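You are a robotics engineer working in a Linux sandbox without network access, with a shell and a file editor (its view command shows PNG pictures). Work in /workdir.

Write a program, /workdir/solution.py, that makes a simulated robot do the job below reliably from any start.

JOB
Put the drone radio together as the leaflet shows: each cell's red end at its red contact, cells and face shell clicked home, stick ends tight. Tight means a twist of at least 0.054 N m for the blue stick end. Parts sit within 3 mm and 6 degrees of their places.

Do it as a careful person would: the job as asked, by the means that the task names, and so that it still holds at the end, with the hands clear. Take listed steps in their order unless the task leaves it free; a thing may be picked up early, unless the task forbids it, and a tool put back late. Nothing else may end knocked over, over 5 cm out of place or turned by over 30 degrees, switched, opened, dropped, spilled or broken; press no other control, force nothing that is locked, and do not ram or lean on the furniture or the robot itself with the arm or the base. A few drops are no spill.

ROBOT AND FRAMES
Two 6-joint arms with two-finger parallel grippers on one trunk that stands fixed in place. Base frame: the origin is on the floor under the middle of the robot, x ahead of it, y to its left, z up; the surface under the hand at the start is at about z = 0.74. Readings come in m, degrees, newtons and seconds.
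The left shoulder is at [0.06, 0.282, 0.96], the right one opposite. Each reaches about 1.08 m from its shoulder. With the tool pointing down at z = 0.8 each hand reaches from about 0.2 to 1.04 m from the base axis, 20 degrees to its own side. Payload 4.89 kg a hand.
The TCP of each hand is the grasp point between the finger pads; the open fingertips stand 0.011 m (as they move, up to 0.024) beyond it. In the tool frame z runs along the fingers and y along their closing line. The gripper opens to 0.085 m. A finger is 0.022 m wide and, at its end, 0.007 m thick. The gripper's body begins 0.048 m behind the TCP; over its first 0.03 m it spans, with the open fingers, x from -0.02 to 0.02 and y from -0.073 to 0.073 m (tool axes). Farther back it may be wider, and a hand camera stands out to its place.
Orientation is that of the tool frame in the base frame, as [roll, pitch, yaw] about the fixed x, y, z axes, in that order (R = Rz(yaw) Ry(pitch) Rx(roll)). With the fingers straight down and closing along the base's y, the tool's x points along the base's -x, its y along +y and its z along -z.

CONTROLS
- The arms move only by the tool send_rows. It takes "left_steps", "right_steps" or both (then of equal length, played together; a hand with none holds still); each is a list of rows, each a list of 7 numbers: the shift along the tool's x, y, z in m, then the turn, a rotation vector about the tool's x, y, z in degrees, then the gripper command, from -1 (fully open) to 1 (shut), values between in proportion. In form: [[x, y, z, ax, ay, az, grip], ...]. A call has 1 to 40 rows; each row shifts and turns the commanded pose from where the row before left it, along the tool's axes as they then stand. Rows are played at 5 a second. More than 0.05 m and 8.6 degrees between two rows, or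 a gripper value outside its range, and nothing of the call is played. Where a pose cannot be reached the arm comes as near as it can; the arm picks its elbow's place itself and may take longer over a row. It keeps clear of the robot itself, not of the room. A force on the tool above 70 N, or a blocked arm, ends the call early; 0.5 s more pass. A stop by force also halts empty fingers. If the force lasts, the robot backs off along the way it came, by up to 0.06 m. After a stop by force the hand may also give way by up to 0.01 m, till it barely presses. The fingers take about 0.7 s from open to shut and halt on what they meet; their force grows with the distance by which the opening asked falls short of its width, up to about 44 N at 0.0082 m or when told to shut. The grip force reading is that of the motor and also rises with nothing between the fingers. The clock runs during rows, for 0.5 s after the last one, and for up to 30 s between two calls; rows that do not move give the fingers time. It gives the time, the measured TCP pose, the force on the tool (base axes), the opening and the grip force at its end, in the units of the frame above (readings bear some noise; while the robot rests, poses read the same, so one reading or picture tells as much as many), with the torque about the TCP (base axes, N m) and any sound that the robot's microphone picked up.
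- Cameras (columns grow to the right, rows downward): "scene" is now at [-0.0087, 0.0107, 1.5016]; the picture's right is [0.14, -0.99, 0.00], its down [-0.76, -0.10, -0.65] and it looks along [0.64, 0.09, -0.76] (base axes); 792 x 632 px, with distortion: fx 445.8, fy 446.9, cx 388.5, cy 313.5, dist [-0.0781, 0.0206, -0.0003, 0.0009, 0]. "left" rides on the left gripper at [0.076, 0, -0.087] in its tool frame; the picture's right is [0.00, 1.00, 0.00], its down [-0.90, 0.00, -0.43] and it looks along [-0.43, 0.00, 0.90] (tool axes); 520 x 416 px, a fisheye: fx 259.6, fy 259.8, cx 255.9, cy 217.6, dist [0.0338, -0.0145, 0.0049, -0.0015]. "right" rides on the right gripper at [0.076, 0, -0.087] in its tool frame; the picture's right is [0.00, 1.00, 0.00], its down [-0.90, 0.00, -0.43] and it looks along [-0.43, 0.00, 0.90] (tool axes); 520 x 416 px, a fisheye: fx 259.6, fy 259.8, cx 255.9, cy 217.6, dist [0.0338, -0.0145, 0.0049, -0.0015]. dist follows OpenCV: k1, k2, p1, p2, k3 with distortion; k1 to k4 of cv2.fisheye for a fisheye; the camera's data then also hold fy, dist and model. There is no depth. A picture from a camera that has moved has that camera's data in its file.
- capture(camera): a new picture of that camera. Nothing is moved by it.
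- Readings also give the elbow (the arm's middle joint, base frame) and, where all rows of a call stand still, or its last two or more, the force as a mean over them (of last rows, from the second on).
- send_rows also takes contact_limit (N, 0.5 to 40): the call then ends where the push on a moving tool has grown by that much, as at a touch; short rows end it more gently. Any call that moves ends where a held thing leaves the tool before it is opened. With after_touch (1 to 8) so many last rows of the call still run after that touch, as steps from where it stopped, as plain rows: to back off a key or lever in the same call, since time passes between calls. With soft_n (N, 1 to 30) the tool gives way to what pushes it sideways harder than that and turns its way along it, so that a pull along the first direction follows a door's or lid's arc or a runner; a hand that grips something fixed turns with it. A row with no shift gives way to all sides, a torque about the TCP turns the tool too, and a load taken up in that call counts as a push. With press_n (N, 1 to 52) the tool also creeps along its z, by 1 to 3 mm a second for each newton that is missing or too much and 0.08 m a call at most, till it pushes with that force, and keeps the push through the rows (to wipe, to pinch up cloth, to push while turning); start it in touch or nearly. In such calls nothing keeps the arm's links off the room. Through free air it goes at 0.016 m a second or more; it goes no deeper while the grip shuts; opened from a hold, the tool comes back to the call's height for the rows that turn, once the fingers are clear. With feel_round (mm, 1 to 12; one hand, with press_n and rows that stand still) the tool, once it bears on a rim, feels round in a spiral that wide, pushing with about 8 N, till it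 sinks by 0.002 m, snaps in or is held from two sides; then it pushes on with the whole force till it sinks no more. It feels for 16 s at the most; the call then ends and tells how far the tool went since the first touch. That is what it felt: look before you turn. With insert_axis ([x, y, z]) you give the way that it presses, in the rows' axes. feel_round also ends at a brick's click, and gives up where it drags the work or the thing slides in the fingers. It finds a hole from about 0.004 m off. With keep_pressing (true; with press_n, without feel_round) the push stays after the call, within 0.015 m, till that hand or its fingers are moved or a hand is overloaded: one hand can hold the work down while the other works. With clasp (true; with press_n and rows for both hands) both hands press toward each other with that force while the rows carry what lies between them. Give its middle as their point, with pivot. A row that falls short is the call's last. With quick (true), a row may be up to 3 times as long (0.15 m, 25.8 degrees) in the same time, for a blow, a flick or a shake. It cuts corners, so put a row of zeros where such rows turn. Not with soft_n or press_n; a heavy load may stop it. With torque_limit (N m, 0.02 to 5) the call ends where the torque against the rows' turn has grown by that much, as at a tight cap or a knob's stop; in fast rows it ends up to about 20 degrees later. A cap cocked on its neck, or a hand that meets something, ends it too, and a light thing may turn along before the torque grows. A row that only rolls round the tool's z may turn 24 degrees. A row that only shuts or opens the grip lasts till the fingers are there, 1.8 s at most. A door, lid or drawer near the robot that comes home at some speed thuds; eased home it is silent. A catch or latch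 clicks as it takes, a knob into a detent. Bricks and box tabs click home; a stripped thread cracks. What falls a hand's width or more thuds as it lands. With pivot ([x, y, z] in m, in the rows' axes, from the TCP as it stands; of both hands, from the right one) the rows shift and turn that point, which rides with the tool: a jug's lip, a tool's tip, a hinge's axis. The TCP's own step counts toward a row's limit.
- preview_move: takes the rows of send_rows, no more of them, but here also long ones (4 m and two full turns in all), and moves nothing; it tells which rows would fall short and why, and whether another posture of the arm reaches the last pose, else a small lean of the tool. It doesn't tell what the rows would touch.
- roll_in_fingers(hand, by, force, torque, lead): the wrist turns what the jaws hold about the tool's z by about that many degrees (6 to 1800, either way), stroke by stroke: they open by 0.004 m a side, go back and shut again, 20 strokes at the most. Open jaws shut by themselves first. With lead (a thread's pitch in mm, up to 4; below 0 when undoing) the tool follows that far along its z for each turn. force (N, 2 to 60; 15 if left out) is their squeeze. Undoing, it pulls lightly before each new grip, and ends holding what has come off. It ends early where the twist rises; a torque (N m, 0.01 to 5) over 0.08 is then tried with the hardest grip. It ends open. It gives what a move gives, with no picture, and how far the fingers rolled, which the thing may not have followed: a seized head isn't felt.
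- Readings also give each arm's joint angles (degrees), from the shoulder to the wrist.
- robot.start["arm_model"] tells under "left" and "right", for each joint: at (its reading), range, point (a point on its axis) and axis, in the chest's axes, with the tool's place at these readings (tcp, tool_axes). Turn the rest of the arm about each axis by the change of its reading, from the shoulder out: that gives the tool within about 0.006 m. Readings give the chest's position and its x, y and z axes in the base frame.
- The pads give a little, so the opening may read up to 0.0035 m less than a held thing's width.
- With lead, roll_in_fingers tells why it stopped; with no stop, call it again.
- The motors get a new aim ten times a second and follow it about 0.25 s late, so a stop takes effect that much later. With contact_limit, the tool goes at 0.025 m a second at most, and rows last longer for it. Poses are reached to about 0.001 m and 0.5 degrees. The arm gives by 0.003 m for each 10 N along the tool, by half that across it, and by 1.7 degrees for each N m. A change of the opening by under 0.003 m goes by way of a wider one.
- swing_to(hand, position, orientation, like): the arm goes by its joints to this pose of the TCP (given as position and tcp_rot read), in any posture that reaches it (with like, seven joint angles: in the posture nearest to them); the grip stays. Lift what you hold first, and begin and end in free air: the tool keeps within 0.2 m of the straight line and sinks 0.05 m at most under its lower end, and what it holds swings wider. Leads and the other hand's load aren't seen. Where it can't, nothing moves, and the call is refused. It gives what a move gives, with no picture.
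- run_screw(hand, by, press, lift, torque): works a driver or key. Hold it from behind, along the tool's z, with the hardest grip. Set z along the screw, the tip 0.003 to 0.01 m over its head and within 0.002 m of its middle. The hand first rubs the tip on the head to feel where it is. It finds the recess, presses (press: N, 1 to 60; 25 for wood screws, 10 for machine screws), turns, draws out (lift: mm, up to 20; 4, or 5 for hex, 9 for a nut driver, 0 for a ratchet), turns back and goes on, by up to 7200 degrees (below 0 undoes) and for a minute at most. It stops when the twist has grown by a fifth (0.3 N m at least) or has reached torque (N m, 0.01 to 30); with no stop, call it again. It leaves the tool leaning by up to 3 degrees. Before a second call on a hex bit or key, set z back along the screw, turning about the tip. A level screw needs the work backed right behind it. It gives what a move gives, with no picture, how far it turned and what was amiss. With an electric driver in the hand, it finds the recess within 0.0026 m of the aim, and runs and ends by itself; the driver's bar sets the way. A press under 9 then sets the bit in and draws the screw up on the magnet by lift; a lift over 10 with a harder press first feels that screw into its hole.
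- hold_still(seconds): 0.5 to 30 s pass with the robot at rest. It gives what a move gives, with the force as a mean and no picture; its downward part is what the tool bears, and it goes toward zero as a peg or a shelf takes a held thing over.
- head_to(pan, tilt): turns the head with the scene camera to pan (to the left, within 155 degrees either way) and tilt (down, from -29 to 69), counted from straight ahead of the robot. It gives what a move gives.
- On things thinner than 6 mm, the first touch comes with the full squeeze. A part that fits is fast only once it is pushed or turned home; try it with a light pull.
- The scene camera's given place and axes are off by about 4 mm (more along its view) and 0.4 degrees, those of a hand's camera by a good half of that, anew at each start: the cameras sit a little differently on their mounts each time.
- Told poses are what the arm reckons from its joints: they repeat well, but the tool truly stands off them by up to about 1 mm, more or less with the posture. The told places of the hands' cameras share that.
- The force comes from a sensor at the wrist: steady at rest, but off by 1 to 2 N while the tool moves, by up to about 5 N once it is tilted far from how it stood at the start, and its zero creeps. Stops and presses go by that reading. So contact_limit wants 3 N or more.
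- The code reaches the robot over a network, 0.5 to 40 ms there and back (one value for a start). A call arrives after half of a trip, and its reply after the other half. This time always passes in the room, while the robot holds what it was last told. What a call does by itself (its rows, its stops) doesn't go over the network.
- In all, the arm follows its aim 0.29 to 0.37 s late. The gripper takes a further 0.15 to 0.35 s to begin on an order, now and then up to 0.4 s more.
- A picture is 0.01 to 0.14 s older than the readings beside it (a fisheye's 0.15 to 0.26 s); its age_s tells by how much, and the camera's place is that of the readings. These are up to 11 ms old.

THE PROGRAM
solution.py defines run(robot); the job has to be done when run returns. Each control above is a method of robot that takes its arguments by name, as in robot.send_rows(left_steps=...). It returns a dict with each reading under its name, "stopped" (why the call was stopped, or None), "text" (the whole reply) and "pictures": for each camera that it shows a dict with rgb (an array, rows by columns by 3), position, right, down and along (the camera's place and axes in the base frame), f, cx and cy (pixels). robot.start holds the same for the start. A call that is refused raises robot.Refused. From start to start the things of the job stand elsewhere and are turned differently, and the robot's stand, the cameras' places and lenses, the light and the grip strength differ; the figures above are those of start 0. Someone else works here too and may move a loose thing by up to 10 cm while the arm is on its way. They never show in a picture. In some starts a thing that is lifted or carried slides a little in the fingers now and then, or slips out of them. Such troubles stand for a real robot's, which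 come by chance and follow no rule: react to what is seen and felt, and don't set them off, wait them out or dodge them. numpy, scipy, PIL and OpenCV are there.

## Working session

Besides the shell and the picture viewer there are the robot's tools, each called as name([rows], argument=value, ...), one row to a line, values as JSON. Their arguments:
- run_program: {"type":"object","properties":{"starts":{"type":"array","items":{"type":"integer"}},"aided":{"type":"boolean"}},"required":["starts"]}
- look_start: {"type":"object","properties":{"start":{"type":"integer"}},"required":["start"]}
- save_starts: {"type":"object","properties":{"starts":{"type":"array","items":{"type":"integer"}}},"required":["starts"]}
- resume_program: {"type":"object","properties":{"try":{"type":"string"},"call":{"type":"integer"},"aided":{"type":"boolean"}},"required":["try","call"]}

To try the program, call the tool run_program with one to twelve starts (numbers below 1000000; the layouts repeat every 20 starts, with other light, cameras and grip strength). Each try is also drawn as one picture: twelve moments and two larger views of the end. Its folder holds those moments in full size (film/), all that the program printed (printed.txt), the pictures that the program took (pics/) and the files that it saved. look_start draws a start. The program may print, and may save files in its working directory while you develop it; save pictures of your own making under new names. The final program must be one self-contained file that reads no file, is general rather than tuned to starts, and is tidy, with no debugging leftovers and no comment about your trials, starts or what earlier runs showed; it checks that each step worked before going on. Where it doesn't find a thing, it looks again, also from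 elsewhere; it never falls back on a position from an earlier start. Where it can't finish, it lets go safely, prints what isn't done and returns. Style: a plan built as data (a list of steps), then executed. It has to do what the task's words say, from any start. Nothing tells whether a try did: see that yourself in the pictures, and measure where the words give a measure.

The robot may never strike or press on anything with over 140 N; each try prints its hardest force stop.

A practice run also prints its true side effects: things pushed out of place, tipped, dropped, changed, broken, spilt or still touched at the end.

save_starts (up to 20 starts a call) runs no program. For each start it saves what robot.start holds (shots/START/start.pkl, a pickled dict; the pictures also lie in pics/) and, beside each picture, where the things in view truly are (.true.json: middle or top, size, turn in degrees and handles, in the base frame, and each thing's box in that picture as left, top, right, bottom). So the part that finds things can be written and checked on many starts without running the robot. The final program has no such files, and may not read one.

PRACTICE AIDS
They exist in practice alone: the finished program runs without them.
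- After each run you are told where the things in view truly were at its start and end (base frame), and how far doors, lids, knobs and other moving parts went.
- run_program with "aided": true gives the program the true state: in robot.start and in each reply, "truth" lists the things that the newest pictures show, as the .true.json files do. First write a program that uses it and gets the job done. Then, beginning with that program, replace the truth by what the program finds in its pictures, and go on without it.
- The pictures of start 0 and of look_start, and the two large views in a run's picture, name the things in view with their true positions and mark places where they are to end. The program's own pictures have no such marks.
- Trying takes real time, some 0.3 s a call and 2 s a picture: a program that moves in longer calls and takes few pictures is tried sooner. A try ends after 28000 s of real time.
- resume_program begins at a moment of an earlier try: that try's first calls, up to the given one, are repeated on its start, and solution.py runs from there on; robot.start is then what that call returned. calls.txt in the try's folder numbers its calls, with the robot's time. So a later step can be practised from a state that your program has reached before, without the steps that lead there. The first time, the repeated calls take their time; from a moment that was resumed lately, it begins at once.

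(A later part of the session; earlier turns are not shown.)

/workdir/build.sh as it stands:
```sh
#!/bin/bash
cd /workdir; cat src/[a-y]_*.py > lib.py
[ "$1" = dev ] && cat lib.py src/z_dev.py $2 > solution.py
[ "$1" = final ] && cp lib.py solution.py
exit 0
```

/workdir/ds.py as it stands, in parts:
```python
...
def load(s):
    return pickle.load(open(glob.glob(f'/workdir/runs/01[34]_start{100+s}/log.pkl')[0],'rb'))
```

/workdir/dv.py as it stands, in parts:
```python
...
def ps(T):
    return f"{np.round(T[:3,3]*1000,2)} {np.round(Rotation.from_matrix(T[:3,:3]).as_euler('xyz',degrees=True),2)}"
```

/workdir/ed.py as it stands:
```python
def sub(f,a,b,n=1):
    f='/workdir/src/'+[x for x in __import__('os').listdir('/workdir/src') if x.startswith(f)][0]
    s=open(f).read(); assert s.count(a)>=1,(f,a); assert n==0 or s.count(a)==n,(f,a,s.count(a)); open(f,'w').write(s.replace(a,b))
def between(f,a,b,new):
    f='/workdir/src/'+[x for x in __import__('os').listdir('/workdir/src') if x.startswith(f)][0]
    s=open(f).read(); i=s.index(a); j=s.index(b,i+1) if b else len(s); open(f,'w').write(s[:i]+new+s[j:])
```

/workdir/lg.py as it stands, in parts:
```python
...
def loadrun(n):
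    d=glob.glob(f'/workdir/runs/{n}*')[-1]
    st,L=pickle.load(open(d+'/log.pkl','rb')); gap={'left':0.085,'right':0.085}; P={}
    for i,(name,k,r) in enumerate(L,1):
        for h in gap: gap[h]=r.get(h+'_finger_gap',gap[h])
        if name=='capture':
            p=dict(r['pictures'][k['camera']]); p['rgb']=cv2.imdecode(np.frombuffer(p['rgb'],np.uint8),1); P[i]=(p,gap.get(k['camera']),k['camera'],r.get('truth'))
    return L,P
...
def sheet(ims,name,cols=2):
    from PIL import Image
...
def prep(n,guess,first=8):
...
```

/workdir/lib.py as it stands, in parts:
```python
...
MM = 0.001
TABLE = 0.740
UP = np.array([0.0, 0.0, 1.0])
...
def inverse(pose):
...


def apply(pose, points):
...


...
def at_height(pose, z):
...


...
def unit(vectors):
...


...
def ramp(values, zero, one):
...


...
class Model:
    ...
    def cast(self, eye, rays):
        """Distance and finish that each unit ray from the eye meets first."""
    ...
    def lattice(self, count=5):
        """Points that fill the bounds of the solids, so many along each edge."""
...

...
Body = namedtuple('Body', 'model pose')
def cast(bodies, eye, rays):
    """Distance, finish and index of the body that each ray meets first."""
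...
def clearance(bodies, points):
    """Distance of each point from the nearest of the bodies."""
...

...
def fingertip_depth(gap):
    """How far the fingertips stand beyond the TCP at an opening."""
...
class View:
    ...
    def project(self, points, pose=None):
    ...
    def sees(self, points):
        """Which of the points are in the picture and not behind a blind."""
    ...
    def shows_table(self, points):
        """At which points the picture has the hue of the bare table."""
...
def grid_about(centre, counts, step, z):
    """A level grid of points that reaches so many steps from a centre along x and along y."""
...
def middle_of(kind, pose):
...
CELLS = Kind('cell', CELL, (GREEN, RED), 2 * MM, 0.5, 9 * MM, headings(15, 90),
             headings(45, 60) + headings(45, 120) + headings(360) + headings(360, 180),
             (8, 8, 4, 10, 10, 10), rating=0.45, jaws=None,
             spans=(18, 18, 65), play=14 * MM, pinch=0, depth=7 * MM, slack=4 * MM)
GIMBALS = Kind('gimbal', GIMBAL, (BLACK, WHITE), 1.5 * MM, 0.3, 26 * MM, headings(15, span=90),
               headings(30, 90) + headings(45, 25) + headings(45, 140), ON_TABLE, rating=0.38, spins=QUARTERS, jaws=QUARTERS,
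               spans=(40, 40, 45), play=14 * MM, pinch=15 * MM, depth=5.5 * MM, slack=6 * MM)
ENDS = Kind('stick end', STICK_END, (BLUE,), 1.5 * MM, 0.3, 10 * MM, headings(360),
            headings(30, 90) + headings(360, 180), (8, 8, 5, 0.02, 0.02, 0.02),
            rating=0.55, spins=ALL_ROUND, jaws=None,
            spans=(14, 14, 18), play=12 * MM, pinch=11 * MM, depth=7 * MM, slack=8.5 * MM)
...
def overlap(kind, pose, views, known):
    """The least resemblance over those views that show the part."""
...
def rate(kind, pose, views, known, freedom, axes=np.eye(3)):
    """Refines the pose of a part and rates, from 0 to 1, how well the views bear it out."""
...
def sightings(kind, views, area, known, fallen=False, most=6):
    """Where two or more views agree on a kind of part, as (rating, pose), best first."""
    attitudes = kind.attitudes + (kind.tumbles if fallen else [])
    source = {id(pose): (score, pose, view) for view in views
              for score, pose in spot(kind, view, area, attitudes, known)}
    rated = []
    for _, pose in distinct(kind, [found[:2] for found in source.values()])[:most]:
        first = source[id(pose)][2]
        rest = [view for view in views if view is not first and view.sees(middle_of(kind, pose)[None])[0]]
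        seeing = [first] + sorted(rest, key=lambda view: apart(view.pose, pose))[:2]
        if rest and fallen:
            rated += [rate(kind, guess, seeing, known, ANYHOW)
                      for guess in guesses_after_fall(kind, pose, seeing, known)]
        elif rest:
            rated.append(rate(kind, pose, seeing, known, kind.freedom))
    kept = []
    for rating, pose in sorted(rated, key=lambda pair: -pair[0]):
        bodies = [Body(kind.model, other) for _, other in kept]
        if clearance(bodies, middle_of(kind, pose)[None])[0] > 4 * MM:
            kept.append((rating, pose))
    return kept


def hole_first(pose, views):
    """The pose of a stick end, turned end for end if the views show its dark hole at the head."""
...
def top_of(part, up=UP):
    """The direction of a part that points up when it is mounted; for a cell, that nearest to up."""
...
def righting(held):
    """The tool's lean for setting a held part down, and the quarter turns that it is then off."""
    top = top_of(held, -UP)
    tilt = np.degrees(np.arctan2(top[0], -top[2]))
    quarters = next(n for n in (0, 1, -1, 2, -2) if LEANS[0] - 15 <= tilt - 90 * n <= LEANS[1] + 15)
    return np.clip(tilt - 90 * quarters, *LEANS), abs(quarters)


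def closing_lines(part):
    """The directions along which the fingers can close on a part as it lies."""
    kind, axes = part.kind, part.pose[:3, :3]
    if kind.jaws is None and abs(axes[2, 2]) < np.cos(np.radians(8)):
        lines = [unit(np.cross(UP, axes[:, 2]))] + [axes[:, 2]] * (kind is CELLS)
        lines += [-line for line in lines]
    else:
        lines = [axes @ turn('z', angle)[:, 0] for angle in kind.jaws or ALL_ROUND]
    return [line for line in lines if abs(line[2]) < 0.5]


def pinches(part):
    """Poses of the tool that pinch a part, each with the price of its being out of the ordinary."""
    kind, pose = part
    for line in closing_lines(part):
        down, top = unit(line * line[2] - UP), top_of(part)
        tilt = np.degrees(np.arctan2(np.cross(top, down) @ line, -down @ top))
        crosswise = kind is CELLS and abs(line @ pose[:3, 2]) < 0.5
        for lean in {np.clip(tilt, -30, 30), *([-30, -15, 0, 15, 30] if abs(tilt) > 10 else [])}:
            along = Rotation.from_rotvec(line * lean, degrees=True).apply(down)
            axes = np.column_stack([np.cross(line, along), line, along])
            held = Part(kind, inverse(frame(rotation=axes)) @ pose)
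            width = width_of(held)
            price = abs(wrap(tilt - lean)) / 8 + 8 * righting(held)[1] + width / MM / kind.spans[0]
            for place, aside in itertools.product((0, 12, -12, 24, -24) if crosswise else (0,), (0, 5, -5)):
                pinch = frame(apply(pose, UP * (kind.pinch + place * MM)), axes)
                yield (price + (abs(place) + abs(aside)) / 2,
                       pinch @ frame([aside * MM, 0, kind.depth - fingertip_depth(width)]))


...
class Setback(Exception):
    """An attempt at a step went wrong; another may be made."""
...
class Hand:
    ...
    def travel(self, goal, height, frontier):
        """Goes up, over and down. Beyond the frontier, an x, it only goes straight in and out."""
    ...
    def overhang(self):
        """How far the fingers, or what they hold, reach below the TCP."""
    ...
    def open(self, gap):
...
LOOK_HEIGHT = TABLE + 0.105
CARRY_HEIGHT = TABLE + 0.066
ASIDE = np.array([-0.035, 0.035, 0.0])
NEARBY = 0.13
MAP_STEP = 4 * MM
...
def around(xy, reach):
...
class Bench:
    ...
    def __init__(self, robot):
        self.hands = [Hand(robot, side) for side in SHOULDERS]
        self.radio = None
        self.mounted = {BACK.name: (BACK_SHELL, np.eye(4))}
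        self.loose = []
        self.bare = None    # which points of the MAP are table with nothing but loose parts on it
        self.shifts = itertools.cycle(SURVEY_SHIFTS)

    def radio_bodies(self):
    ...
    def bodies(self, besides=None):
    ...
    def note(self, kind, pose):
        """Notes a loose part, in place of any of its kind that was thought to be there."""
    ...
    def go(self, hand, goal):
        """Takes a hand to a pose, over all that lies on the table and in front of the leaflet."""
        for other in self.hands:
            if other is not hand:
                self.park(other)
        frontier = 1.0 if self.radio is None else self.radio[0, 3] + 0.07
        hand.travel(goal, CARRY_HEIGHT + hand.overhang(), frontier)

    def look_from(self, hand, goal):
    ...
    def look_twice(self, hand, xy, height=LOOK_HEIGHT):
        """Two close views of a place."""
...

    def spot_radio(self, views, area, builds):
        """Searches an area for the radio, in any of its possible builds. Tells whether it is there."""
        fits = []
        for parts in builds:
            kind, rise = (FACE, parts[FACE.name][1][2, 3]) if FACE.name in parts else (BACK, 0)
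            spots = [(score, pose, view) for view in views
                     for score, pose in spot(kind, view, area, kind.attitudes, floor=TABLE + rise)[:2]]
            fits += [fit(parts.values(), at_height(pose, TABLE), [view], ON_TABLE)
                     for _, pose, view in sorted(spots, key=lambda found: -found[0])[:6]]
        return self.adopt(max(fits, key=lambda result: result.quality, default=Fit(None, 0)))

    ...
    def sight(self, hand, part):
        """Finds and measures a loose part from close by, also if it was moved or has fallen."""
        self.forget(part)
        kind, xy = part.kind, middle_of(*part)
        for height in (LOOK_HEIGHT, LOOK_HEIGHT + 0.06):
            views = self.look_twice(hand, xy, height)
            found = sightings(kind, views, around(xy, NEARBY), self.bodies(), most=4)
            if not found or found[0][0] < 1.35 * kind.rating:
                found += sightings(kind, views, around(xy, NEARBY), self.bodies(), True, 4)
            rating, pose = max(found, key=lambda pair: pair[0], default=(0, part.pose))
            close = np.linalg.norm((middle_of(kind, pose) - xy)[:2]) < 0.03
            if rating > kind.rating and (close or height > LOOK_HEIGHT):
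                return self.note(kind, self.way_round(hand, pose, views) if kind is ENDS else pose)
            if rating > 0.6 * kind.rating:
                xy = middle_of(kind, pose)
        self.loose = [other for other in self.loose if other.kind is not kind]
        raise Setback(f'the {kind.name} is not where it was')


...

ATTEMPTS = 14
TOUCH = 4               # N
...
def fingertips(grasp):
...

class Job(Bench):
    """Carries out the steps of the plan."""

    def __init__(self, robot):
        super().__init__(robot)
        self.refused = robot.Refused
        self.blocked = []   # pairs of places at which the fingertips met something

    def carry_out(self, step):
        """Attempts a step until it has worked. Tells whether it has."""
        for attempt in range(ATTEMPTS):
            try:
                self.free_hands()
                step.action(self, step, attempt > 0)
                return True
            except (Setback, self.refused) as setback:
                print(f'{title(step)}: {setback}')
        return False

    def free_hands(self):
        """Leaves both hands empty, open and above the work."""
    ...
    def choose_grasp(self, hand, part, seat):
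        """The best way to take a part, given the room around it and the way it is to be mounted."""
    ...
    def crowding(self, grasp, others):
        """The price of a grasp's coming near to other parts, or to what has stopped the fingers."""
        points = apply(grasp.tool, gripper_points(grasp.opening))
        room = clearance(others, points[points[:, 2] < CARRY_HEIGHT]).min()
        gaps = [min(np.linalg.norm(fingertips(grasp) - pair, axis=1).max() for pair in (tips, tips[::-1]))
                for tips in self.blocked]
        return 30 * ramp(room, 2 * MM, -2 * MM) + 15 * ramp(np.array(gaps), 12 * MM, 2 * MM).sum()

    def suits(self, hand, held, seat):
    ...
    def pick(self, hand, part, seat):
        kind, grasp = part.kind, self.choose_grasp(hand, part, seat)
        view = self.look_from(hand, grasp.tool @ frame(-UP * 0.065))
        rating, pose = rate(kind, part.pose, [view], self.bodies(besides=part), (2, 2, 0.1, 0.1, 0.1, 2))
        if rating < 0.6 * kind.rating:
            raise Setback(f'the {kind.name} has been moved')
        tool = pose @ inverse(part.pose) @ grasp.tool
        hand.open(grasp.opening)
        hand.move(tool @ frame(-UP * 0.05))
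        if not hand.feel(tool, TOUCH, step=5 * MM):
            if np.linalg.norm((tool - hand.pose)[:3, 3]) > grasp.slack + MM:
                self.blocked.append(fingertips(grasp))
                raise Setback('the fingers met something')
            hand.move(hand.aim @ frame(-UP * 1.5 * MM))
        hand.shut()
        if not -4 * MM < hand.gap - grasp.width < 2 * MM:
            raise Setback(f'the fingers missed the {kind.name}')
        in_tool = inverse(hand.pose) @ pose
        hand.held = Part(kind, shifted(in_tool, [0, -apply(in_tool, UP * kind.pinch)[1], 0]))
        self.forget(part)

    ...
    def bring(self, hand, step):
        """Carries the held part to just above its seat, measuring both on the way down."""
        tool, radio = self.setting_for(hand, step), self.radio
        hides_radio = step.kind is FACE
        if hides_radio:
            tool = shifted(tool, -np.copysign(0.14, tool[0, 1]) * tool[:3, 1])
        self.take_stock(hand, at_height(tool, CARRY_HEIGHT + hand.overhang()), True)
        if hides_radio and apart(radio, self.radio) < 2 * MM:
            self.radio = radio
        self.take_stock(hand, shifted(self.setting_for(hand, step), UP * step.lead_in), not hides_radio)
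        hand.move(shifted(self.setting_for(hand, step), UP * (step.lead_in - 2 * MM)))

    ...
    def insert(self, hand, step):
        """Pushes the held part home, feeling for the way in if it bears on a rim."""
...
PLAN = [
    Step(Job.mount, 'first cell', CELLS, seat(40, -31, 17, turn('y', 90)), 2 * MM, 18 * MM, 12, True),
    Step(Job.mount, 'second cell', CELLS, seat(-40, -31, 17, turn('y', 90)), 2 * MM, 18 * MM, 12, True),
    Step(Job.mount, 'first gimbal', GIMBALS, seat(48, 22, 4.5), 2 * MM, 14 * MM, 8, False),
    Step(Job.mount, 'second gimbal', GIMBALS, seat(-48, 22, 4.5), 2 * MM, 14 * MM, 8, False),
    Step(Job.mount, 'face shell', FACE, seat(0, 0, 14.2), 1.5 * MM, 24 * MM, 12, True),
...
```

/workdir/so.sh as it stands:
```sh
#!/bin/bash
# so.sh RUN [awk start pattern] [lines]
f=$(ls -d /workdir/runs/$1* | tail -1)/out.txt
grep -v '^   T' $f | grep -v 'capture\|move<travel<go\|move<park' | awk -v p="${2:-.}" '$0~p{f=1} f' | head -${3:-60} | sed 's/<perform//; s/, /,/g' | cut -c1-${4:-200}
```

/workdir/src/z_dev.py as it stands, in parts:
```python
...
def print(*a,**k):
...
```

```bash
cd /workdir && ./so.sh 024_start147 'DROP face' 400 230 | awk '/sight stick/{f=1} f' | head -48; grep '   T' runs/024_start147/out.txt | tail -1
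```

```text
   sight stick end 2  0.23 [527,31,745]  ; 0.16 [527,-54,746] 
   sight stick end 2 fallen 0.90 [528,28,749] [-0.45,-0.89,0.07] ; 0.86 [528,-58,749] [0.58,0.79,-0.19]
   fit rate end 3 [532.2,35.8,746.6] [-0.423,-0.903,0.077] d [0.3,-0.2,-1.5] 1.7deg q0.99
   fit rate end 3 [532.2,35.8,746.6] [-0.424,-0.903,0.076] d [0.0,-0.0,-0.0] 0.0deg q0.99
   grasp 13.3 [523.9,18.1,768.1] [0.212,0.453,-0.866] h65 [14.  26.   2.7]
   fit rate end 1 [532.0,35.4,746.6] [-0.41,-0.909,0.076] d [-0.2,-0.4,-0.0] 0.8deg q1.00
#317 t631 open<pick<mount [1] l p[510.0,-12.0,824.1] r[-179.8,30.0,-115.2] F[0.22,-0.64,-0.34] Tz0.02 g25.5/0 
#318 t633 move<pick<mount [5] l p[514.3,-4.8,811.1] r[-179.9,30.0,-114.3] F[0.33,-0.87,0.01] Tz0.04 g25.5/0 
#319 t636 feel<pick<mount [13,4] l p[524.1,17.8,767.8] r[-179.9,30.0,-114.3] F[0.17,-0.69,0.4] Tz0.04 g25.5/0 
#320 t638 open<shut<pick [1] l p[524.1,17.8,767.8] r[-179.9,30.0,-114.3] F[0.31,-1.23,0.2] Tz0.07 g14.1/34 
   !!! mount the first stick end: the stick end has to be taken afresh
#322 t651 feel<set_down<free_hands [19,4] l p[468.7,-95.7,763.0] r[-179.9,-55.6,59.8] F[0.6,-0.5,0.8] Tz0.08 g14.1/35 stopped in row 15 (left hand): TOUCH
   landing [468.0,-96.0,762.7] [0.413,0.715,-0.565] [0.7 0.3 0.3] (np.float64(55.61729330999109),0)
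#323 t652 open<let_go<release [1] l p[468.7,-95.7,762.9] r[-179.9,-55.6,59.8] F[0.6,-0.67,0.24] Tz0.1 g21.6/0 
#324 t654 move<let_go<release [8] l p[455.4,-117.3,845.0] r[-179.9,-55.6,59.8] F[-0.52,-0.8,-0.34] Tz0.0 g21.6/0 
#325 t656 open<let_go<release [1] l p[455.3,-117.3,844.9] r[-179.9,-55.6,59.8] F[-0.53,-0.64,-0.49] Tz-0.03 g85.2/0 
   fit measure_radio back 2 [571.8,171.6,740.0] [-94.2,0.0,0.0] d [0.1,-0.5,-0.0] 0.0deg q0.90
   fit rate end 2 [590.3,122.1,783.5] [-94.2,0.0,0.0] d [0.0,0.0,0.0] 0.0deg q0.00
   >>> first stick end 0.0 [0. 0. 0.] 0.0
   sight stick end 2  0.21 [525,-60,747] 
   sight stick end 2 fallen 0.89 [528,-59,748] [-0.54,-0.84,0.06]
   fit rate end 3 [533.6,-51.5,745.9] [-0.532,-0.843,0.076] d [0.3,-0.2,-1.3] 1.1deg q0.99
   fit rate end 3 [533.6,-51.5,745.8] [-0.532,-0.843,0.077] d [0.0,-0.0,-0.0] 0.1deg q0.99
   grasp 13.2 [523.2,-68.0,768.1] [0.267,0.423,-0.866] h58 [14. 26.  2.]
   fit rate end 1 [533.7,-51.3,745.8] [-0.529,-0.845,0.077] d [0.1,0.3,0.0] 0.2deg q1.00
#338 t680 open<pick<mount [1] l p[506.1,-95.8,824.4] r[-179.9,30.0,-122.3] F[-0.07,-0.57,-0.04] Tz0.01 g26.1/0 
#339 t682 move<pick<mount [5] l p[509.5,-89.1,811.0] r[-179.9,30.0,-122.3] F[-0.2,-0.54,0.26] Tz-0.03 g26.1/0 
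#340 t684 feel<pick<mount [12,4] l p[521.6,-71.9,776.3] r[-179.8,30.0,-122.3] F[0.7,-1.1,0.0] Tz0.07 g26.1/0 stopped in row 10 (left hand): TOUCH
   !!! mount the first stick end: the fingers met something
#341 t686 move<let_go<free_hands [7] l p[512.5,-84.6,844.6] r[-179.9,30.0,-122.3] F[0.12,-0.56,-0.32] Tz0.07 g26.1/0 
#342 t688 open<let_go<free_hands [1] l p[512.5,-84.6,844.6] r[-179.9,30.0,-122.3] F[0.28,-0.72,-0.44] Tz0.06 g85.2/0 
   fit measure_radio back 2 [571.8,171.5,740.0] [-94.2,0.0,0.0] d [-0.1,-0.1,-0.0] 0.0deg q0.89
   fit rate end 2 [590.2,122.1,783.5] [-94.2,0.0,0.0] d [0.0,0.0,0.0] 0.0deg q0.00
   >>> first stick end 0.0 [0. 0. 0.] 0.0
   sight stick end 2  0.12 [530,-63,741] 
   sight stick end 2 fallen 0.89 [529,-59,747] [-0.51,-0.86,0.03]
   fit rate end 3 [533.2,-51.5,746.3] [-0.522,-0.851,0.065] d [-0.2,-0.1,-0.1] 2.4deg q0.96
   fit rate end 3 [533.2,-51.5,746.3] [-0.522,-0.85,0.066] d [0.0,-0.0,-0.0] 0.1deg q0.96
   grasp 24.8 [522.6,-68.7,767.7] [120.7,7.8,-167.1] h58 [14. 26.  3.]
   fit rate end 1 [533.1,-51.9,746.3] [-0.52,-0.851,0.066] d [-0.2,-0.4,-0.0] 0.1deg q1.00
#355 t710 open<pick<mount [1] l p[514.5,-83.3,829.5] r[-179.8,14.8,-121.7] F[0.18,-0.7,0.03] Tz0.03 g26.1/0 
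#356 t712 move<pick<mount [5] l p[516.0,-81.2,816.2] r[179.9,15.2,-121.3] F[1.07,-0.51,0.18] Tz0.05 g26.1/0 
#357 t714 feel<pick<mount [12,4] l p[522.0,-71.9,775.9] r[179.9,15.1,-121.3] F[1.4,-0.7,0.0] Tz0.05 g26.1/0 stopped in row 11 (left hand): TOUCH
   !!! mount the first stick end: the fingers met something
#358 t716 move<let_go<free_hands [7] l p[517.2,-78.6,845.0] r[179.9,15.2,-121.3] F[0.79,-0.84,-0.47] Tz0.07 g26.1/0 
#359 t718 open<let_go<free_hands [1] l p[517.2,-78.6,845.0] r[179.9,15.2,-121.3] F[1.11,-0.71,-0.69] Tz0.05 g85.2/0 
   fit measure_radio back 2 [571.7,171.8,740.0] [-94.2,0.0,0.0] d [-0.0,0.3,-0.0] 0.0deg q0.89
   fit rate end 2 [590.2,122.3,783.5] [-94.2,0.0,0.0] d [0.0,0.0,0.0] 0.0deg q0.00
   T  shell[582,170,751]y-94t0 gimbal[590,121,766]y-94t0 gimbal[597,216,766]y-5t0 m cell[538,133,757]y-94t3 m cell[544,213,757]y-94t92  shell[571,170,771]y-94t0 ck end[477,-79,749]y13t0 ck end[528,-61,747]y-22t86
```

```bash
cd /workdir && grep -n 'DROP\|   T' runs/024_start147/out.txt | awk '/DROP/{print substr($0,1,90); next} {s=""; for(i=1;i<=NF;i++) if($i ~ /^end\[/) s=s" "$i; if(s!=p && s!="") print $1 s; p=s}' | head -40
cat > /tmp/a.py <<'E'
import sys; sys.path.insert(0,'/workdir')
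from lg import *
ims=[]
for n,pick in (('024_start147',None),('024_start134',None)):
    L,P=loadrun(n); ids=sorted(P); print(n,ids[-6:])
    for i in ids[-3:-1]: ims.append(gam(P[i][0]['rgb'],0.8))
sheet(ims,'a')
E
python /tmp/a.py
```

```text
4: end[537,51,749]y-145t0 end[538,-44,749]y34t0
61:   !!! DROP first cell 0.81 [512.6, 120.1, 814.9] [-0.328, -0.945, -0.004]
230:   !!! DROP second cell 0.33 [565.6, -42.5, 814.0] [-0.852, 0.524, 0.003]
239: end[537,51,749]y-145t0 end[528,-61,747]y-22t86
311:   !!! DROP first gimbal 0.72 [546.5, 85.9, 805.7] [78.6, 0.1, -0.4]
320: end[528,26,747]y157t88 end[528,-61,747]y-22t86
392:   !!! DROP second gimbal 0.14 [445.9, -104.7, 804.6] [10.8, 0.1, 0.2]
466:   !!! DROP face shell 0.41 [588.4, 319.9, 805.5] [8.8, -0.1, 0.1]
554: end[477,-79,749]y13t0 end[528,-61,747]y-22t86
024_start147 [531, 533, 535, 537, 539, 541]
024_start134 [243, 252, 254, 256, 258, 260]
```

View /workdir/v/a.png

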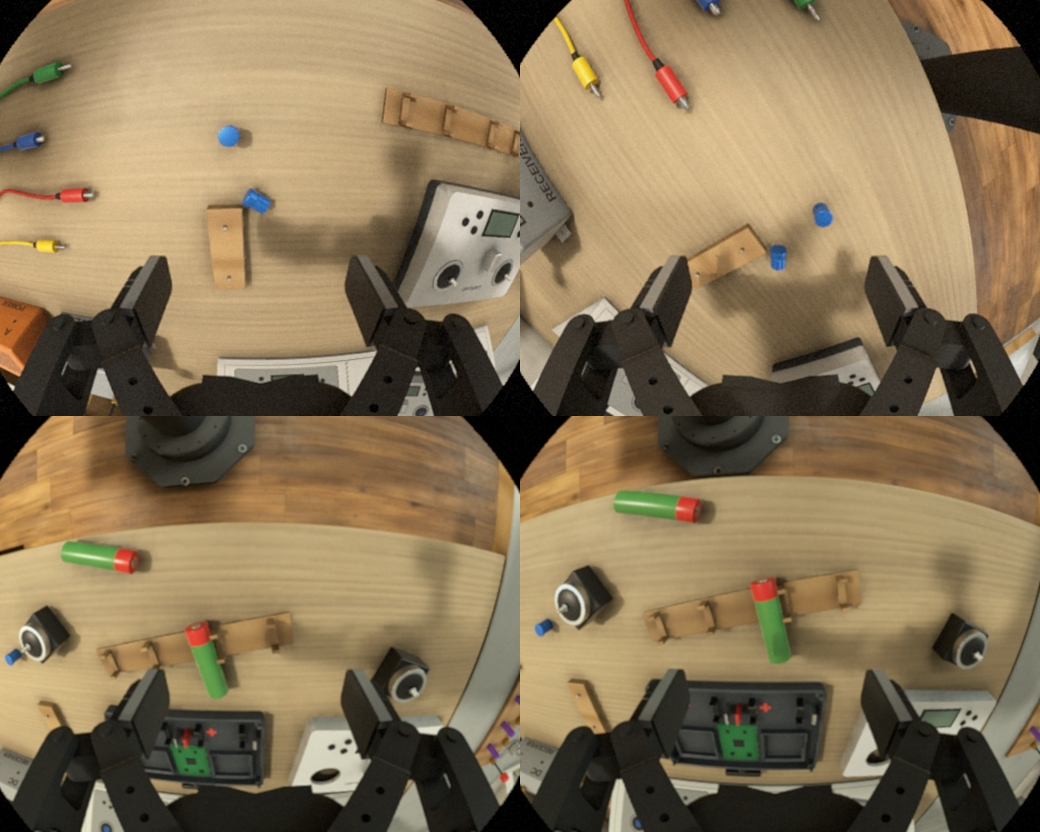

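```bash
cd /workdir && ./so.sh 024_start135 'DROP second' 400 170 | grep 'sight\|!!!\|grasp\|held\|shut' | head -24; echo; ./so.sh 024_start130 'DROP first' 400 170 | grep 'sight c\|!!!\|grasp\|held\|shut' | head -40
```

```text
   !!! DROP second cell 0.07 [425.8,109.4,815.0] [-0.699,-0.716,-0.0]
   !!! mount the second cell: the cell slipped out of the fingers
   sight cell 2  
   sight cell 2 fallen 0.05 [506,71,755] [0.83,0.46,-0.32] ; 0.02 [514,101,747] [0.76,-0.61,-0.22] ; 0.01 [486,85,785] [-0.67,0.5,-0.55]
   sight cell 2  
   sight cell 2 fallen 
   !!! mount the second cell: the cell is not where it was
   sight face shell 8  0.59 [548,318,757]  ; 0.08 [788,50,757]  ; 0.04 [927,301,757] 
   sight gimbal 8  0.50 [473,-194,763]  ; 0.42 [452,-117,763]  ; 0.05 [764,14,763] 
   sight cell 8  0.36 [534,27,755] [0.13,0.99,-0.09] ; 0.07 [514,-304,745] [0.21,0.98,-0.03] ; 0.05 [547,-267,752] [-0.85,-0.43,-0.29]
   sight stick end 8  0.70 [538,-126,749]  ; 0.68 [642,-81,759]  ; 0.14 [466,-326,740] 
   sight cell 2  0.88 [532,13,757] [-0.11,-0.99,-0.0]
   grasp 4.4 [532.5,13.4,773.9] [96.1,0.0,-179.9] h84 [18. 23.  4.]
#128 t280 open<shut<pick [1] l p[531.7,13.6,774.2] r[-180.0,0.1,-96.7] F[-0.34,0.18,-0.27] Tz0.01 g17.6/26 
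   held 0.55 [0.4,0.6,-0.7] [-0.1,-0.0,-0.0]
   !!! mount the second cell: the radio has been moved
   sight cell 2  0.60 [396,0,763] [-1.0,-0.0,-0.02] ; 0.11 [445,-25,750] [0.56,0.82,-0.06]
   sight cell 2 fallen 0.60 [395,0,764] [-1.0,-0.0,-0.02] ; 0.00 [393,-1,750] [-0.51,-0.07,-0.86]
   grasp 1.9 [395.3,0.3,780.9] [179.8,1.0,-180.0] h0 [18. 32.  4.]
#157 t342 open<shut<pick [1] l p[394.7,0.0,781.2] r[179.9,0.9,-179.8] F[0.48,-0.22,-0.53] Tz0.0 g17.6/25 
   held 0.59 [0.6,0.5,-0.6] [-0.1,-0.2,0.0]
   !!! mount the second cell: the radio has been moved
   sight cell 2  0.09 [435,-1,750] [0.95,-0.0,-0.32]
   sight cell 2 fallen 0.64 [409,0,759] [1.0,-0.01,-0.02] ; 0.00 [372,2,744] [-0.52,0.05,-0.86] ; 0.00 [426,0,745] [0.58,-0.05,0.81]

   !!! DROP first cell 0.09 [451.5,-6.0,814.9] [0.246,-0.969,0.0]
   !!! mount the first cell: the cell slipped out of the fingers
   sight cell 2  0.80 [467,23,749] [0.7,-0.72,-0.03] ; 0.09 [501,-17,750] [-0.56,0.82,-0.12] ; 0.03 [477,-22,747] [0.23,0.96,0.18]
   sight cell 2  0.79 [467,23,749] [0.69,-0.72,-0.03] ; 0.09 [502,-14,747] [-0.67,0.74,0.08] ; 0.07 [505,19,749] [-0.82,-0.58,0.04]
   grasp 2.1 [467.3,23.2,766.0] [-133.7,-1.2,-178.7] h-46 [18.  32.   3.7]
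#98 t195 open<shut<pick [1] l p[467.5,23.5,766.1] r[179.8,-2.0,133.1] F[0.21,-0.08,0.56] Tz0.0 g17.6/23 
   held 0.81 [0.6,0.0,-0.4] [0.0,-0.9,-0.0]
   held 0.77 [-0.1,0.0,-0.3] [-0.0,0.8,0.0]
   sight cell 8  0.16 [626,40,748] [-0.02,1.0,0.0] ; 0.05 [577,-304,745] [-0.17,0.99,-0.03] ; 0.03 [462,-274,746] [-0.02,-0.97,-0.22]
   sight cell 8 fallen 0.30 [626,40,756] [-0.01,1.0,-0.06] ; 0.06 [628,37,778] [-0.14,-0.32,-0.94] ; 0.04 [591,-252,751] [-0.81,-0.57,0.14]
   sight cell 2  
   sight cell 2 fallen 
   sight cell 2  
   sight cell 2 fallen 0.11 [651,-1,773] [-0.84,0.03,-0.55] ; 0.04 [639,2,789] [-0.08,-0.15,-0.99]
   !!! mount the second cell: the cell is not where it was
   sight cell 8  0.09 [594,-267,758] [-0.97,-0.02,-0.23] ; 0.09 [544,-270,745] [0.97,-0.24,-0.01] ; 0.03 [462,-262,750] [0.01,0.97,0.23]
   sight cell 8 fallen 0.07 [594,-269,758] [-0.96,0.06,-0.26] ; 0.03 [546,-281,765] [0.64,0.51,-0.57] ; 0.03 [538,-307,754] [0.99,0.17,-0.02]
   !!! mount the second cell: no loose cell is in sight
   sight cell 6  0.91 [626,27,757] [0.0,-1.0,-0.05] ; 0.08 [462,-264,750] [0.02,0.98,0.21] ; 0.04 [545,-271,746] [0.94,-0.31,-0.16]
   sight cell 2  
   sight cell 2 fallen 
   sight cell 2  
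   sight cell 2 fallen 0.14 [649,-1,767] [-1.0,0.04,-0.07] ; 0.02 [639,-1,786] [0.01,-0.16,-0.99]
   !!! mount the second cell: the cell is not where it was
   sight cell 8  0.84 [626,27,758] [0.03,-1.0,-0.08] ; 0.05 [462,-287,744] [-0.07,1.0,0.06] ; 0.04 [592,-255,752] [-0.87,-0.5,-0.03]
   sight cell 2  
   sight cell 2 fallen 
   sight cell 2  
   sight cell 2 fallen 0.05 [618,6,782] [-0.09,-0.93,0.35] ; 0.01 [621,5,804] [0.06,-0.1,-0.99]
   !!! mount the second cell: the cell is not where it was
   sight cell 8  0.05 [577,-304,745] [-0.17,0.98,-0.05] ; 0.04 [461,-274,747] [-0.0,-0.97,-0.24] ; 0.03 [545,-275,744] [0.97,-0.18,-0.14]
   sight cell 8 fallen 0.05 [565,-304,743] [0.21,0.98,0.01] ; 0.04 [591,-251,753] [-0.78,-0.62,0.05] ; 0.04 [547,-267,757] [0.77,-0.39,-0.5]
   !!! mount the second cell: no loose cell is in sight
   sight cell 8  0.10 [594,-267,758] [-0.97,-0.03,-0.26] ; 0.08 [544,-270,744] [0.97,-0.24,-0.02] ; 0.05 [584,-300,745] [-0.49,0.87,-0.02]
   sight cell 8 fallen 0.07 [543,-267,747] [0.99,-0.02,0.13] ; 0.06 [594,-268,756] [-0.98,0.04,-0.2] ; 0.03 [539,-307,753] [0.99,0.16,-0.02]
   !!! mount the second cell: no loose cell is in sight
   sight cell 6  0.64 [626,26,752] [0.01,-0.99,0.15] ; 0.08 [462,-264,750] [0.03,0.97,0.23] ; 0.04 [545,-271,746] [0.93,-0.32,-0.19]
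   sight cell 2  
   sight cell 2 fallen 
   sight cell 2  
```

```bash
cd /workdir && ./so.sh 024_start145 'DROP first gimbal' 400 170 | grep 'sight g\|!!!\|grasp\|held\|shut\|landing\|fit rate gimbal 1' | head -44; grep -n 'DROP\|   T' runs/024_start145/out.txt | awk '/DROP/{next} {s=""; for(i=1;i<=NF;i++) if($i ~ /^gimbal\[/) s=s" "$i; if(s!=p && s!="") print $1 s; p=s}' | head -12
```

```text
   !!! DROP first gimbal 0.72 [634.8,-43.7,805.9] [67.1,-0.3,0.1]
   !!! mount the first gimbal: the gimbal slipped out of the fingers
   sight gimbal 2  0.14 [673,-50,763]  ; 0.01 [761,22,763]  ; 0.01 [765,-18,763] 
   sight gimbal 2 fallen 0.80 [676,-51,760] [0.96,-0.26,-0.03] ; 0.01 [741,-5,758] [0.99,0.09,0.1] ; 0.00 [742,39,752] [0.98,0.16,0.1]
   sight gimbal 2  0.08 [673,-51,763]  ; 0.03 [782,-98,763]  ; 0.02 [777,-23,763] 
   sight gimbal 2 fallen 0.63 [676,-51,759] [0.97,-0.25,-0.04] ; 0.23 [796,-60,751] [-0.75,-0.06,-0.65] ; 0.14 [780,-69,766] [-0.61,-0.01,-0.8]
   grasp 25.6 [668.6,-49.3,776.3] [-165.4,0.1,-179.6] h-15 [40. 54.  6.]
   fit rate gimbal 1 [654.0,-45.1,760.2] [0.968,-0.248,-0.04] d [-0.1,0.4,-0.0] 0.2deg q0.79
#152 t328 open<shut<pick [1] l p[668.6,-49.4,776.3] r[179.4,0.0,165.4] F[-0.58,-0.29,0.55] Tz-0.01 g40.0/39 
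   !!! mount the first gimbal: the gimbal has to be taken afresh
   landing [528.0,-72.0,776.7] [-90.0,0.0,177.7] [ 0.6 -0.5  0.2] (np.float64(-2.2830486532971292),1)
   sight gimbal 2  0.07 [530,-71,763] 
   sight gimbal 2 fallen 0.54 [526,-81,763] [-0.02,-1.0,0.02] ; 0.21 [475,-166,756] [-0.03,-0.97,-0.22] ; 0.04 [516,-91,801] [-0.76,-0.64,-0.09]
   grasp 13.7 [524.2,-81.5,777.3] [0.113,0.499,-0.859] h91 [40. 54.  6.]
   fit rate gimbal 1 [528.7,-59.9,762.7] [0.004,-1.0,0.016] d [2.3,-1.7,-0.0] 1.1deg q0.30
   !!! mount the first gimbal: the gimbal has been moved
   sight gimbal 2  0.06 [529,-71,763] 
   sight gimbal 2 fallen 0.51 [526,-81,763] [0.01,-1.0,-0.01] ; 0.03 [513,-91,802] [-0.79,-0.61,-0.03] ; 0.02 [495,-167,758] [0.49,-0.44,-0.75]
   grasp 13.9 [524.3,-81.1,777.2] [0.106,0.501,-0.859] h93 [40. 54.  6.]
   fit rate gimbal 1 [528.0,-59.8,763.0] [0.034,-0.999,-0.012] d [2.1,-2.1,-0.0] 1.2deg q0.28
   !!! mount the first gimbal: the gimbal has been moved
   sight gimbal 2  0.06 [529,-71,763] 
   sight gimbal 2 fallen 0.49 [526,-81,763] [0.0,-1.0,0.0] ; 0.04 [516,-91,800] [-0.76,-0.65,-0.1] ; 0.03 [493,-166,752] [0.43,-0.43,-0.8]
   grasp 13.7 [524.4,-81.3,777.2] [0.106,0.501,-0.859] h92 [40. 54.  6.]
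   fit rate gimbal 1 [528.2,-59.8,762.7] [0.021,-1.0,0.005] d [2.1,-1.8,-0.0] 1.0deg q0.34
   !!! mount the first gimbal: the gimbal has been moved
   sight gimbal 2  0.06 [529,-71,763] 
   sight gimbal 2 fallen 0.55 [526,-81,763] [-0.01,-1.0,0.01] ; 0.06 [478,-166,752] [-0.57,-0.22,-0.79] ; 0.04 [516,-91,800] [-0.76,-0.63,-0.15]
   grasp 13.7 [524.5,-81.2,776.9] [0.091,0.499,-0.862] h91 [40. 54.  6.]
   fit rate gimbal 1 [528.4,-59.4,762.3] [0.002,-1.0,0.009] d [2.2,-1.5,-0.0] 0.6deg q0.36
   !!! mount the first gimbal: the gimbal has been moved
   sight gimbal 2  0.06 [529,-71,763] 
   sight gimbal 2 fallen 0.51 [526,-81,762] [-0.02,-1.0,0.02] ; 0.04 [522,-89,785] [-0.25,-0.62,0.74] ; 0.03 [512,-91,804] [-0.82,-0.58,0.02]
   grasp 13.6 [524.8,-81.4,776.5] [0.101,0.499,-0.861] h91 [40. 54.  6.]
   fit rate gimbal 1 [528.6,-59.4,761.8] [-0.003,-1.0,0.019] d [1.8,-1.4,-0.0] 0.7deg q0.35
   !!! mount the first gimbal: the gimbal has been moved
   sight gimbal 2  0.06 [529,-71,763] 
   sight gimbal 2 fallen 0.53 [526,-81,763] [-0.02,-1.0,0.02] ; 0.03 [485,-166,758] [0.86,0.5,0.07] ; 0.01 [543,-99,782] [0.48,0.63,-0.61]
   grasp 13.7 [524.4,-81.4,776.9] [0.103,0.498,-0.861] h91 [40. 54.  6.]
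   fit rate gimbal 1 [528.9,-60.0,762.2] [-0.016,-1.0,0.016] d [2.5,-2.0,-0.0] 0.3deg q0.37
   !!! mount the first gimbal: the gimbal has been moved
   sight gimbal 2  0.07 [530,-70,763] 
   sight gimbal 2 fallen 0.72 [476,-160,764]  ; 0.52 [526,-81,763] [0.02,-1.0,0.0] ; 0.04 [523,-89,785] [-0.24,-0.63,0.74]
   sight gimbal 2  0.09 [531,-69,763] 
4: gimbal[694,-179,762]y-12t0 gimbal[476,-161,762]y177t0
225: gimbal[676,-51,760]y165t90 gimbal[476,-161,762]y177t0
266: gimbal[529,-80,760]y90t90 gimbal[476,-161,762]y177t0
445: gimbal[444,313,762]y89t0 gimbal[476,-161,762]y177t0
470: gimbal[444,313,762]y89t0 gimbal[612,10,828]y153t0
475: gimbal[444,313,762]y89t0 gimbal[613,8,781]y153t1
486: gimbal[444,313,762]y89t0 gimbal[612,7,766]y152t0
520: gimbal[534,220,762]y78t0 gimbal[612,7,766]y152t0
545: gimbal[656,93,828]y62t0 gimbal[612,7,766]y152t0
550: gimbal[656,93,781]y63t1 gimbal[612,7,766]y152t0
560: gimbal[656,92,766]y62t0 gimbal[611,7,766]y152t0
717: gimbal[656,93,766]y62t0 gimbal[611,8,766]y152t0
```

```bash
cd /workdir && for f in runs/01[5-9]*/out.txt runs/02[0-3]*/out.txt; do grep -H 'left the tool' $f | sed 's/runs.//; s/.out.txt//; s/ r\[.*g/ g/' | cut -c1-170; done; cat > /tmp/a.py <<'E'
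import sys; sys.path.insert(0,'/workdir')
from lg import *
L,P=loadrun('024_start145'); ids=[i for i in sorted(P) if 150<i<200]; print(ids)
ims=[gam(P[i][0]['rgb'],0.7) for i in ids[3:7]]
sheet(ims,'a')
E
python /tmp/a.py
```

```text
021_start124:#128 t253 move<travel<go [19] l p[682.5,305.5,851.7] g left the tool; the commanded pose is now the measured one
021_start125:#128 t246 move<travel<go [6] l p[577.5,358.6,810.8] g left the tool; the commanded pose is now the measured one
021_start125:#165 t310 move<travel<go [7] l p[574.3,357.8,810.9] g left the tool; the commanded pose is now the measured one
022_start128:#59 t141 move<travel<go [30] l p[506.6,39.9,831.4] g left the tool; the commanded pose is now the measured one
022_start130:#70 t152 move<travel<go [14] l p[540.4,143.6,832.9] g left the tool; the commanded pose is now the measured one
[159, 161, 163, 165, 167, 169, 171, 173, 175, 177, 179, 181, 183, 185, 187, 189, 191, 193, 195, 197, 199]
```

View /workdir/v/a.png

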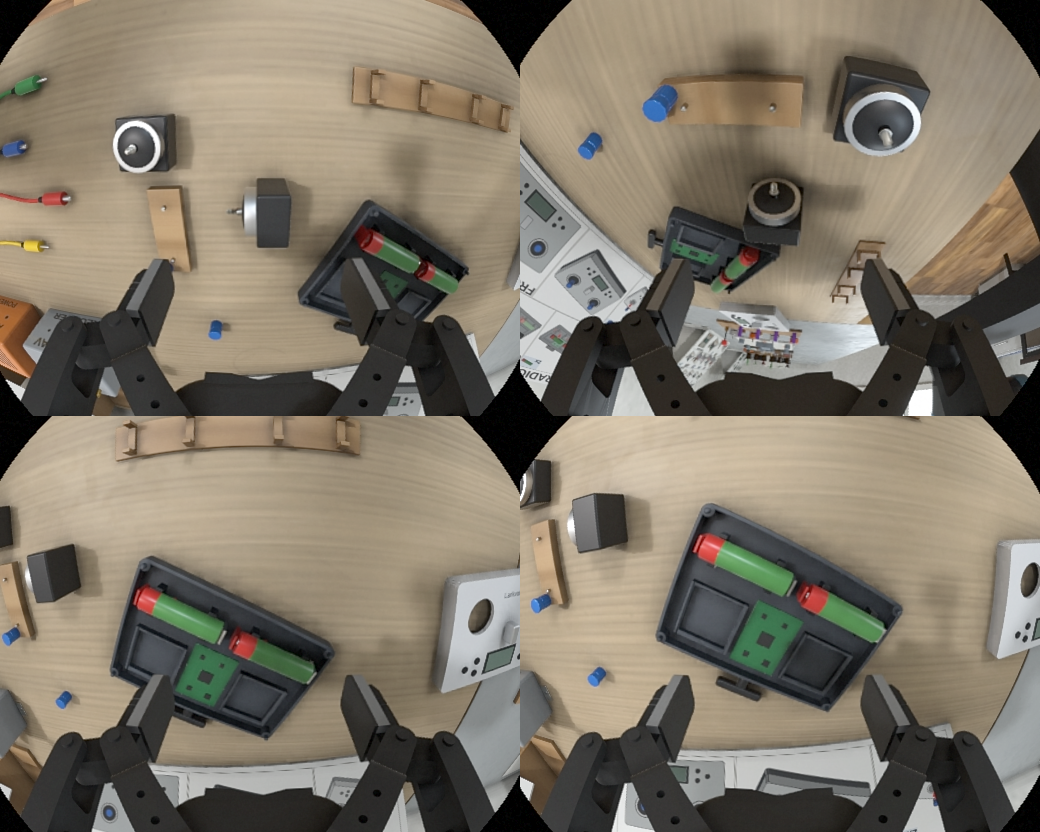

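```bash
cd /workdir && cat > /tmp/e.py <<'E'
import sys; sys.path.insert(0,'/workdir')
from ed import *
# A: never take a known body for a loose part
sub('d_',"""        bodies = [Body(kind.model, other) for _, other in kept]
        if clearance(bodies,""","""        bodies = [*known, *(Body(kind.model, other) for _, other in kept)]
        if clearance(bodies,""")
# C: lengthwise grasps for lying stick ends, more offsets
sub('d_',"lines = [unit(np.cross(UP, axes[:, 2]))] + [axes[:, 2]] * (kind is CELLS)","lines = [unit(np.cross(UP, axes[:, 2])), axes[:, 2]]")
sub('d_',"""    top = top_of(held, -UP)
    tilt = np.degrees(np.arctan2(top[0], -top[2]))
""","""    top = top_of(held, -UP)
    if abs(top[1]) > 0.7:
        return 0, 2
    tilt = np.degrees(np.arctan2(top[0], -top[2]))
""")
sub('d_',"""        tilt = np.degrees(np.arctan2(np.cross(top, down) @ line, -down @ top))
""","""        tilt = np.degrees(np.arctan2(np.cross(top, down) @ line, -down @ top)) * (abs(top @ line) < 0.7)
""")
sub('d_',"(0, 5, -5)):","(0, 4, -4, 8, -8)):")
# what stands about a part
sub('f_',"""        self.shifts = itertools""","""        self.close_views = []
        self.shifts = itertools""")
sub('f_',"""            views = self.look_twice(hand, xy, height)
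            found =""","""            views = self.close_views = self.look_twice(hand, xy, height)
            found =""")
sub('f_',"""    def spot_radio(""","""    def obstructed(self, points):
        \"\"\"At which points the close views show neither table nor any part, but something else.\"\"\"
        free, strange = False, False
        for view in self.close_views:
            eye, seen, table = view.pose[:3, 3], view.sees(points), view.shows_table(points)
            free |= seen & table
            strange |= seen & ~table & (cast(self.bodies(), eye, unit(points - eye))[2] < 0)
        return strange & ~free

    def spot_radio(""")
# E: carry low
sub('f_',"""CARRY_HEIGHT = TABLE + 0.066
""","""CARRY_HEIGHT = TABLE + 0.066
LOW_HEIGHT = TABLE + 0.035
""")
sub('f_',"""        hand.travel(goal, CARRY_HEIGHT + hand.overhang(), frontier)
""","""        hand.travel(goal, self.way_height(hand, goal), frontier)

    def way_height(self, hand, goal):
        \"\"\"The TCP's height on its way to a goal. Where it can, it carries low: a cell may roll far.\"\"\"
        if hand.held:
            points = np.concatenate([apply(pose, model.lattice(3)) for model, pose in self.bodies()])
            tall = points[points[:, 2] > LOW_HEIGHT - 5 * MM, None, :2]
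            way = np.linspace(hand.aim[:2, 3], goal[:2, 3], 12)
            if np.all(np.linalg.norm(tall - way, axis=-1) > 0.085):
                return LOW_HEIGHT + hand.overhang()
        return CARRY_HEIGHT + hand.overhang()
""")
sub('g_',"at_height(tool, CARRY_HEIGHT + hand.overhang()), True)","at_height(tool, self.way_height(hand, tool)), True)")
sub('g_',"ATTEMPTS = 14","ATTEMPTS = 20")
sub('g_',"""class Job(Bench):""","""def sweep(grasp):
    \"\"\"Points that the fingertips pass as they come down and close.\"\"\"
    across = np.linspace(grasp.width / 2 + 2 * MM, grasp.opening / 2 + 7 * MM, 5)
    along, tip = np.linspace(-11, 11, 5) * MM, fingertip_depth(grasp.opening)
    return apply(grasp.tool, list(itertools.product(along, [*across, *-across], [tip])))


class Job(Bench):""")
sub('g_',"""        \"\"\"The price of a grasp's coming near to other parts, or to what has stopped the fingers.\"\"\"""","""        \"\"\"The price of a grasp's coming near to other things, or to one that has failed.\"\"\"""")
sub('g_',"""        return 30 * ramp(room, 2 * MM, -2 * MM) + 15 * ramp(np.array(gaps), 12 * MM, 2 * MM).sum()
""","""        return (30 * ramp(room, 2 * MM, -2 * MM) + 15 * ramp(np.array(gaps), 12 * MM, 2 * MM).sum()
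                + self.wariness * np.sqrt(self.obstructed(sweep(grasp)).mean()))
""")
sub('g_',"""        self.blocked = []   # pairs of places at which the fingertips met something
""","""        self.blocked = []   # pairs of places at which the fingertips have failed to take a part
        self.wariness = 0   # the price of reaching for where something unknown shows
""")
sub('g_',"""            try:
                self.free_hands()
                step""","""            self.wariness = 20 * min(attempt, 3)
            try:
                self.free_hands()
                step""")
between('g_',"        rating, pose = rate(kind, part.pose, [view], self.bodies(besides=part)","        tool = pose @ inverse(part.pose)","""        others = self.bodies(besides=part)
        rating, pose = rate(kind, part.pose, [view], others, (2, 2, 0.1, 0.1, 0.1, 2))
        if rating < 0.6 * kind.rating:
            pose = part.pose
            if overlap(kind, pose, [view], others) < 0.5:
                raise Setback(f'the {kind.name} has been moved')
""")
sub('g_',"""        if not -4 * MM < hand.gap - grasp.width < 2 * MM:
""","""        if not -4 * MM < hand.gap - grasp.width < 2 * MM:
            self.blocked.append(fingertips(grasp))
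""")
E
python /tmp/e.py && ./build.sh && cat > /tmp/a.py <<'E'
import sys; sys.path.insert(0,'/workdir')
from lg import *
import lib
lib.dbg=lambda *a: print('  ',*a); lib._ps=ps
class R:
    Refused=Exception
    def __init__(s,st): s.start=st
def job(n,guess):
    L,P,V,cam,radio=prep(n,guess); st=pickle.load(open(glob.glob(f'/workdir/runs/{n}*')[-1]+'/log.pkl','rb'))[0]
    j=Job(R(st)); j.radio=radio; return j,V
def obs_img(j,part,g):
    v=j.close_views[1]; im=gam(np.clip(v.image,0,255).astype(np.uint8),0.8); k=4
    c=np.round(v.project(middle_of(*part))).astype(int); h=65
    im=cv2.resize(cv2.copyMakeBorder(im,h,h,h,h,0)[c[1]:c[1]+2*h,c[0]:c[0]+2*h],None,fx=k,fy=k,interpolation=cv2.INTER_CUBIC)
    G=grid_about(middle_of(*part)[:2],(15,15),0.003,sweep(g)[:,2].mean()).reshape(-1,3)
    for pts,col in ((G[j.obstructed(G)],(255,0,255)),(sweep(g),(0,255,255))):
        for p in v.project(pts): cv2.circle(im,tuple(map(int,(p-c+h+0.5)*k)),2,col,-1)
    return im
if __name__=='__main__':
  ims=[]
  for n,guess,kind,ids,xy,st in (('024_start147',(0.572,0.171,-94),ENDS,(333,335),(0.528,-0.06),5),('024_start134',(0.58,0.148,-90),CELLS,(52,54),(0.452,0.22),0)):
    j,V=job(n,guess); ids=[i for i in sorted(V) if i>=ids[0]-2][:3]; print(ids)
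    vs=j.close_views=[V[i] for i in ids[:2]]
    r,p=sightings(kind,vs,around(xy,0.05),[],True,4)[0]
    if kind is ENDS: p=hole_first(p,vs)
    part=j.note(kind,p); print(r,ps(p))
    for w in (20,40,60):
        j.wariness=w; g=j.choose_grasp(j.hands[0],part,j.radio@PLAN[st].seat); print(j.obstructed(sweep(g)).mean())
        if w!=40: ims.append(obs_img(j,part,g))
  sheet(ims,'a')
  j,V=job('024_start145',(0.634,0.05,155))
  vs=[V[163],V[165]]; r,p=sightings(GIMBALS,vs,around((0.527,-0.08),0.05),[],True,4)[0]; print(r,overlap(GIMBALS,p,[V[167]],[]),overlap(GIMBALS,p,[V[167]],j.radio_bodies()),ps(j.radio))
E
cp /tmp/a.py gj.py; python /tmp/a.py
```

```text
[331, 333, 335]
0.9051169834102231 [478.88 -79.02 739.21] [-2.8  -1.71  0.04]
   grasp 1.1 [478.04 -77.64 767.3 ] [179.92   3.28 120.  ] h-60 [14.  26.   8.5]
0.0
   grasp 1.1 [478.04 -77.64 767.3 ] [179.92   3.28 120.  ] h-60 [14.  26.   8.5]
0.0
   grasp 1.1 [478.04 -77.64 767.3 ] [179.92   3.28 120.  ] h-60 [14.  26.   8.5]
0.0
[50, 52, 54]
0.8585119823127393 [452.35 220.18 752.46] [  13.08   82.26 -158.15]
   grasp 12.8 [454.47 216.46 765.36] [-172.46   -0.     98.65] h-81 [65.  79.   1.4]
0.0
   grasp 12.8 [454.47 216.46 765.36] [-172.46   -0.     98.65] h-81 [65.  79.   1.4]
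0.0
   grasp 12.8 [454.47 216.46 765.36] [-172.46   -0.     98.65] h-81 [65.  79.   1.4]
0.0
0.38193444982393115 0.44569016881138085 0.44569016881138085 [637.54  42.15 740.  ] [  0.    -0.   152.63]
```

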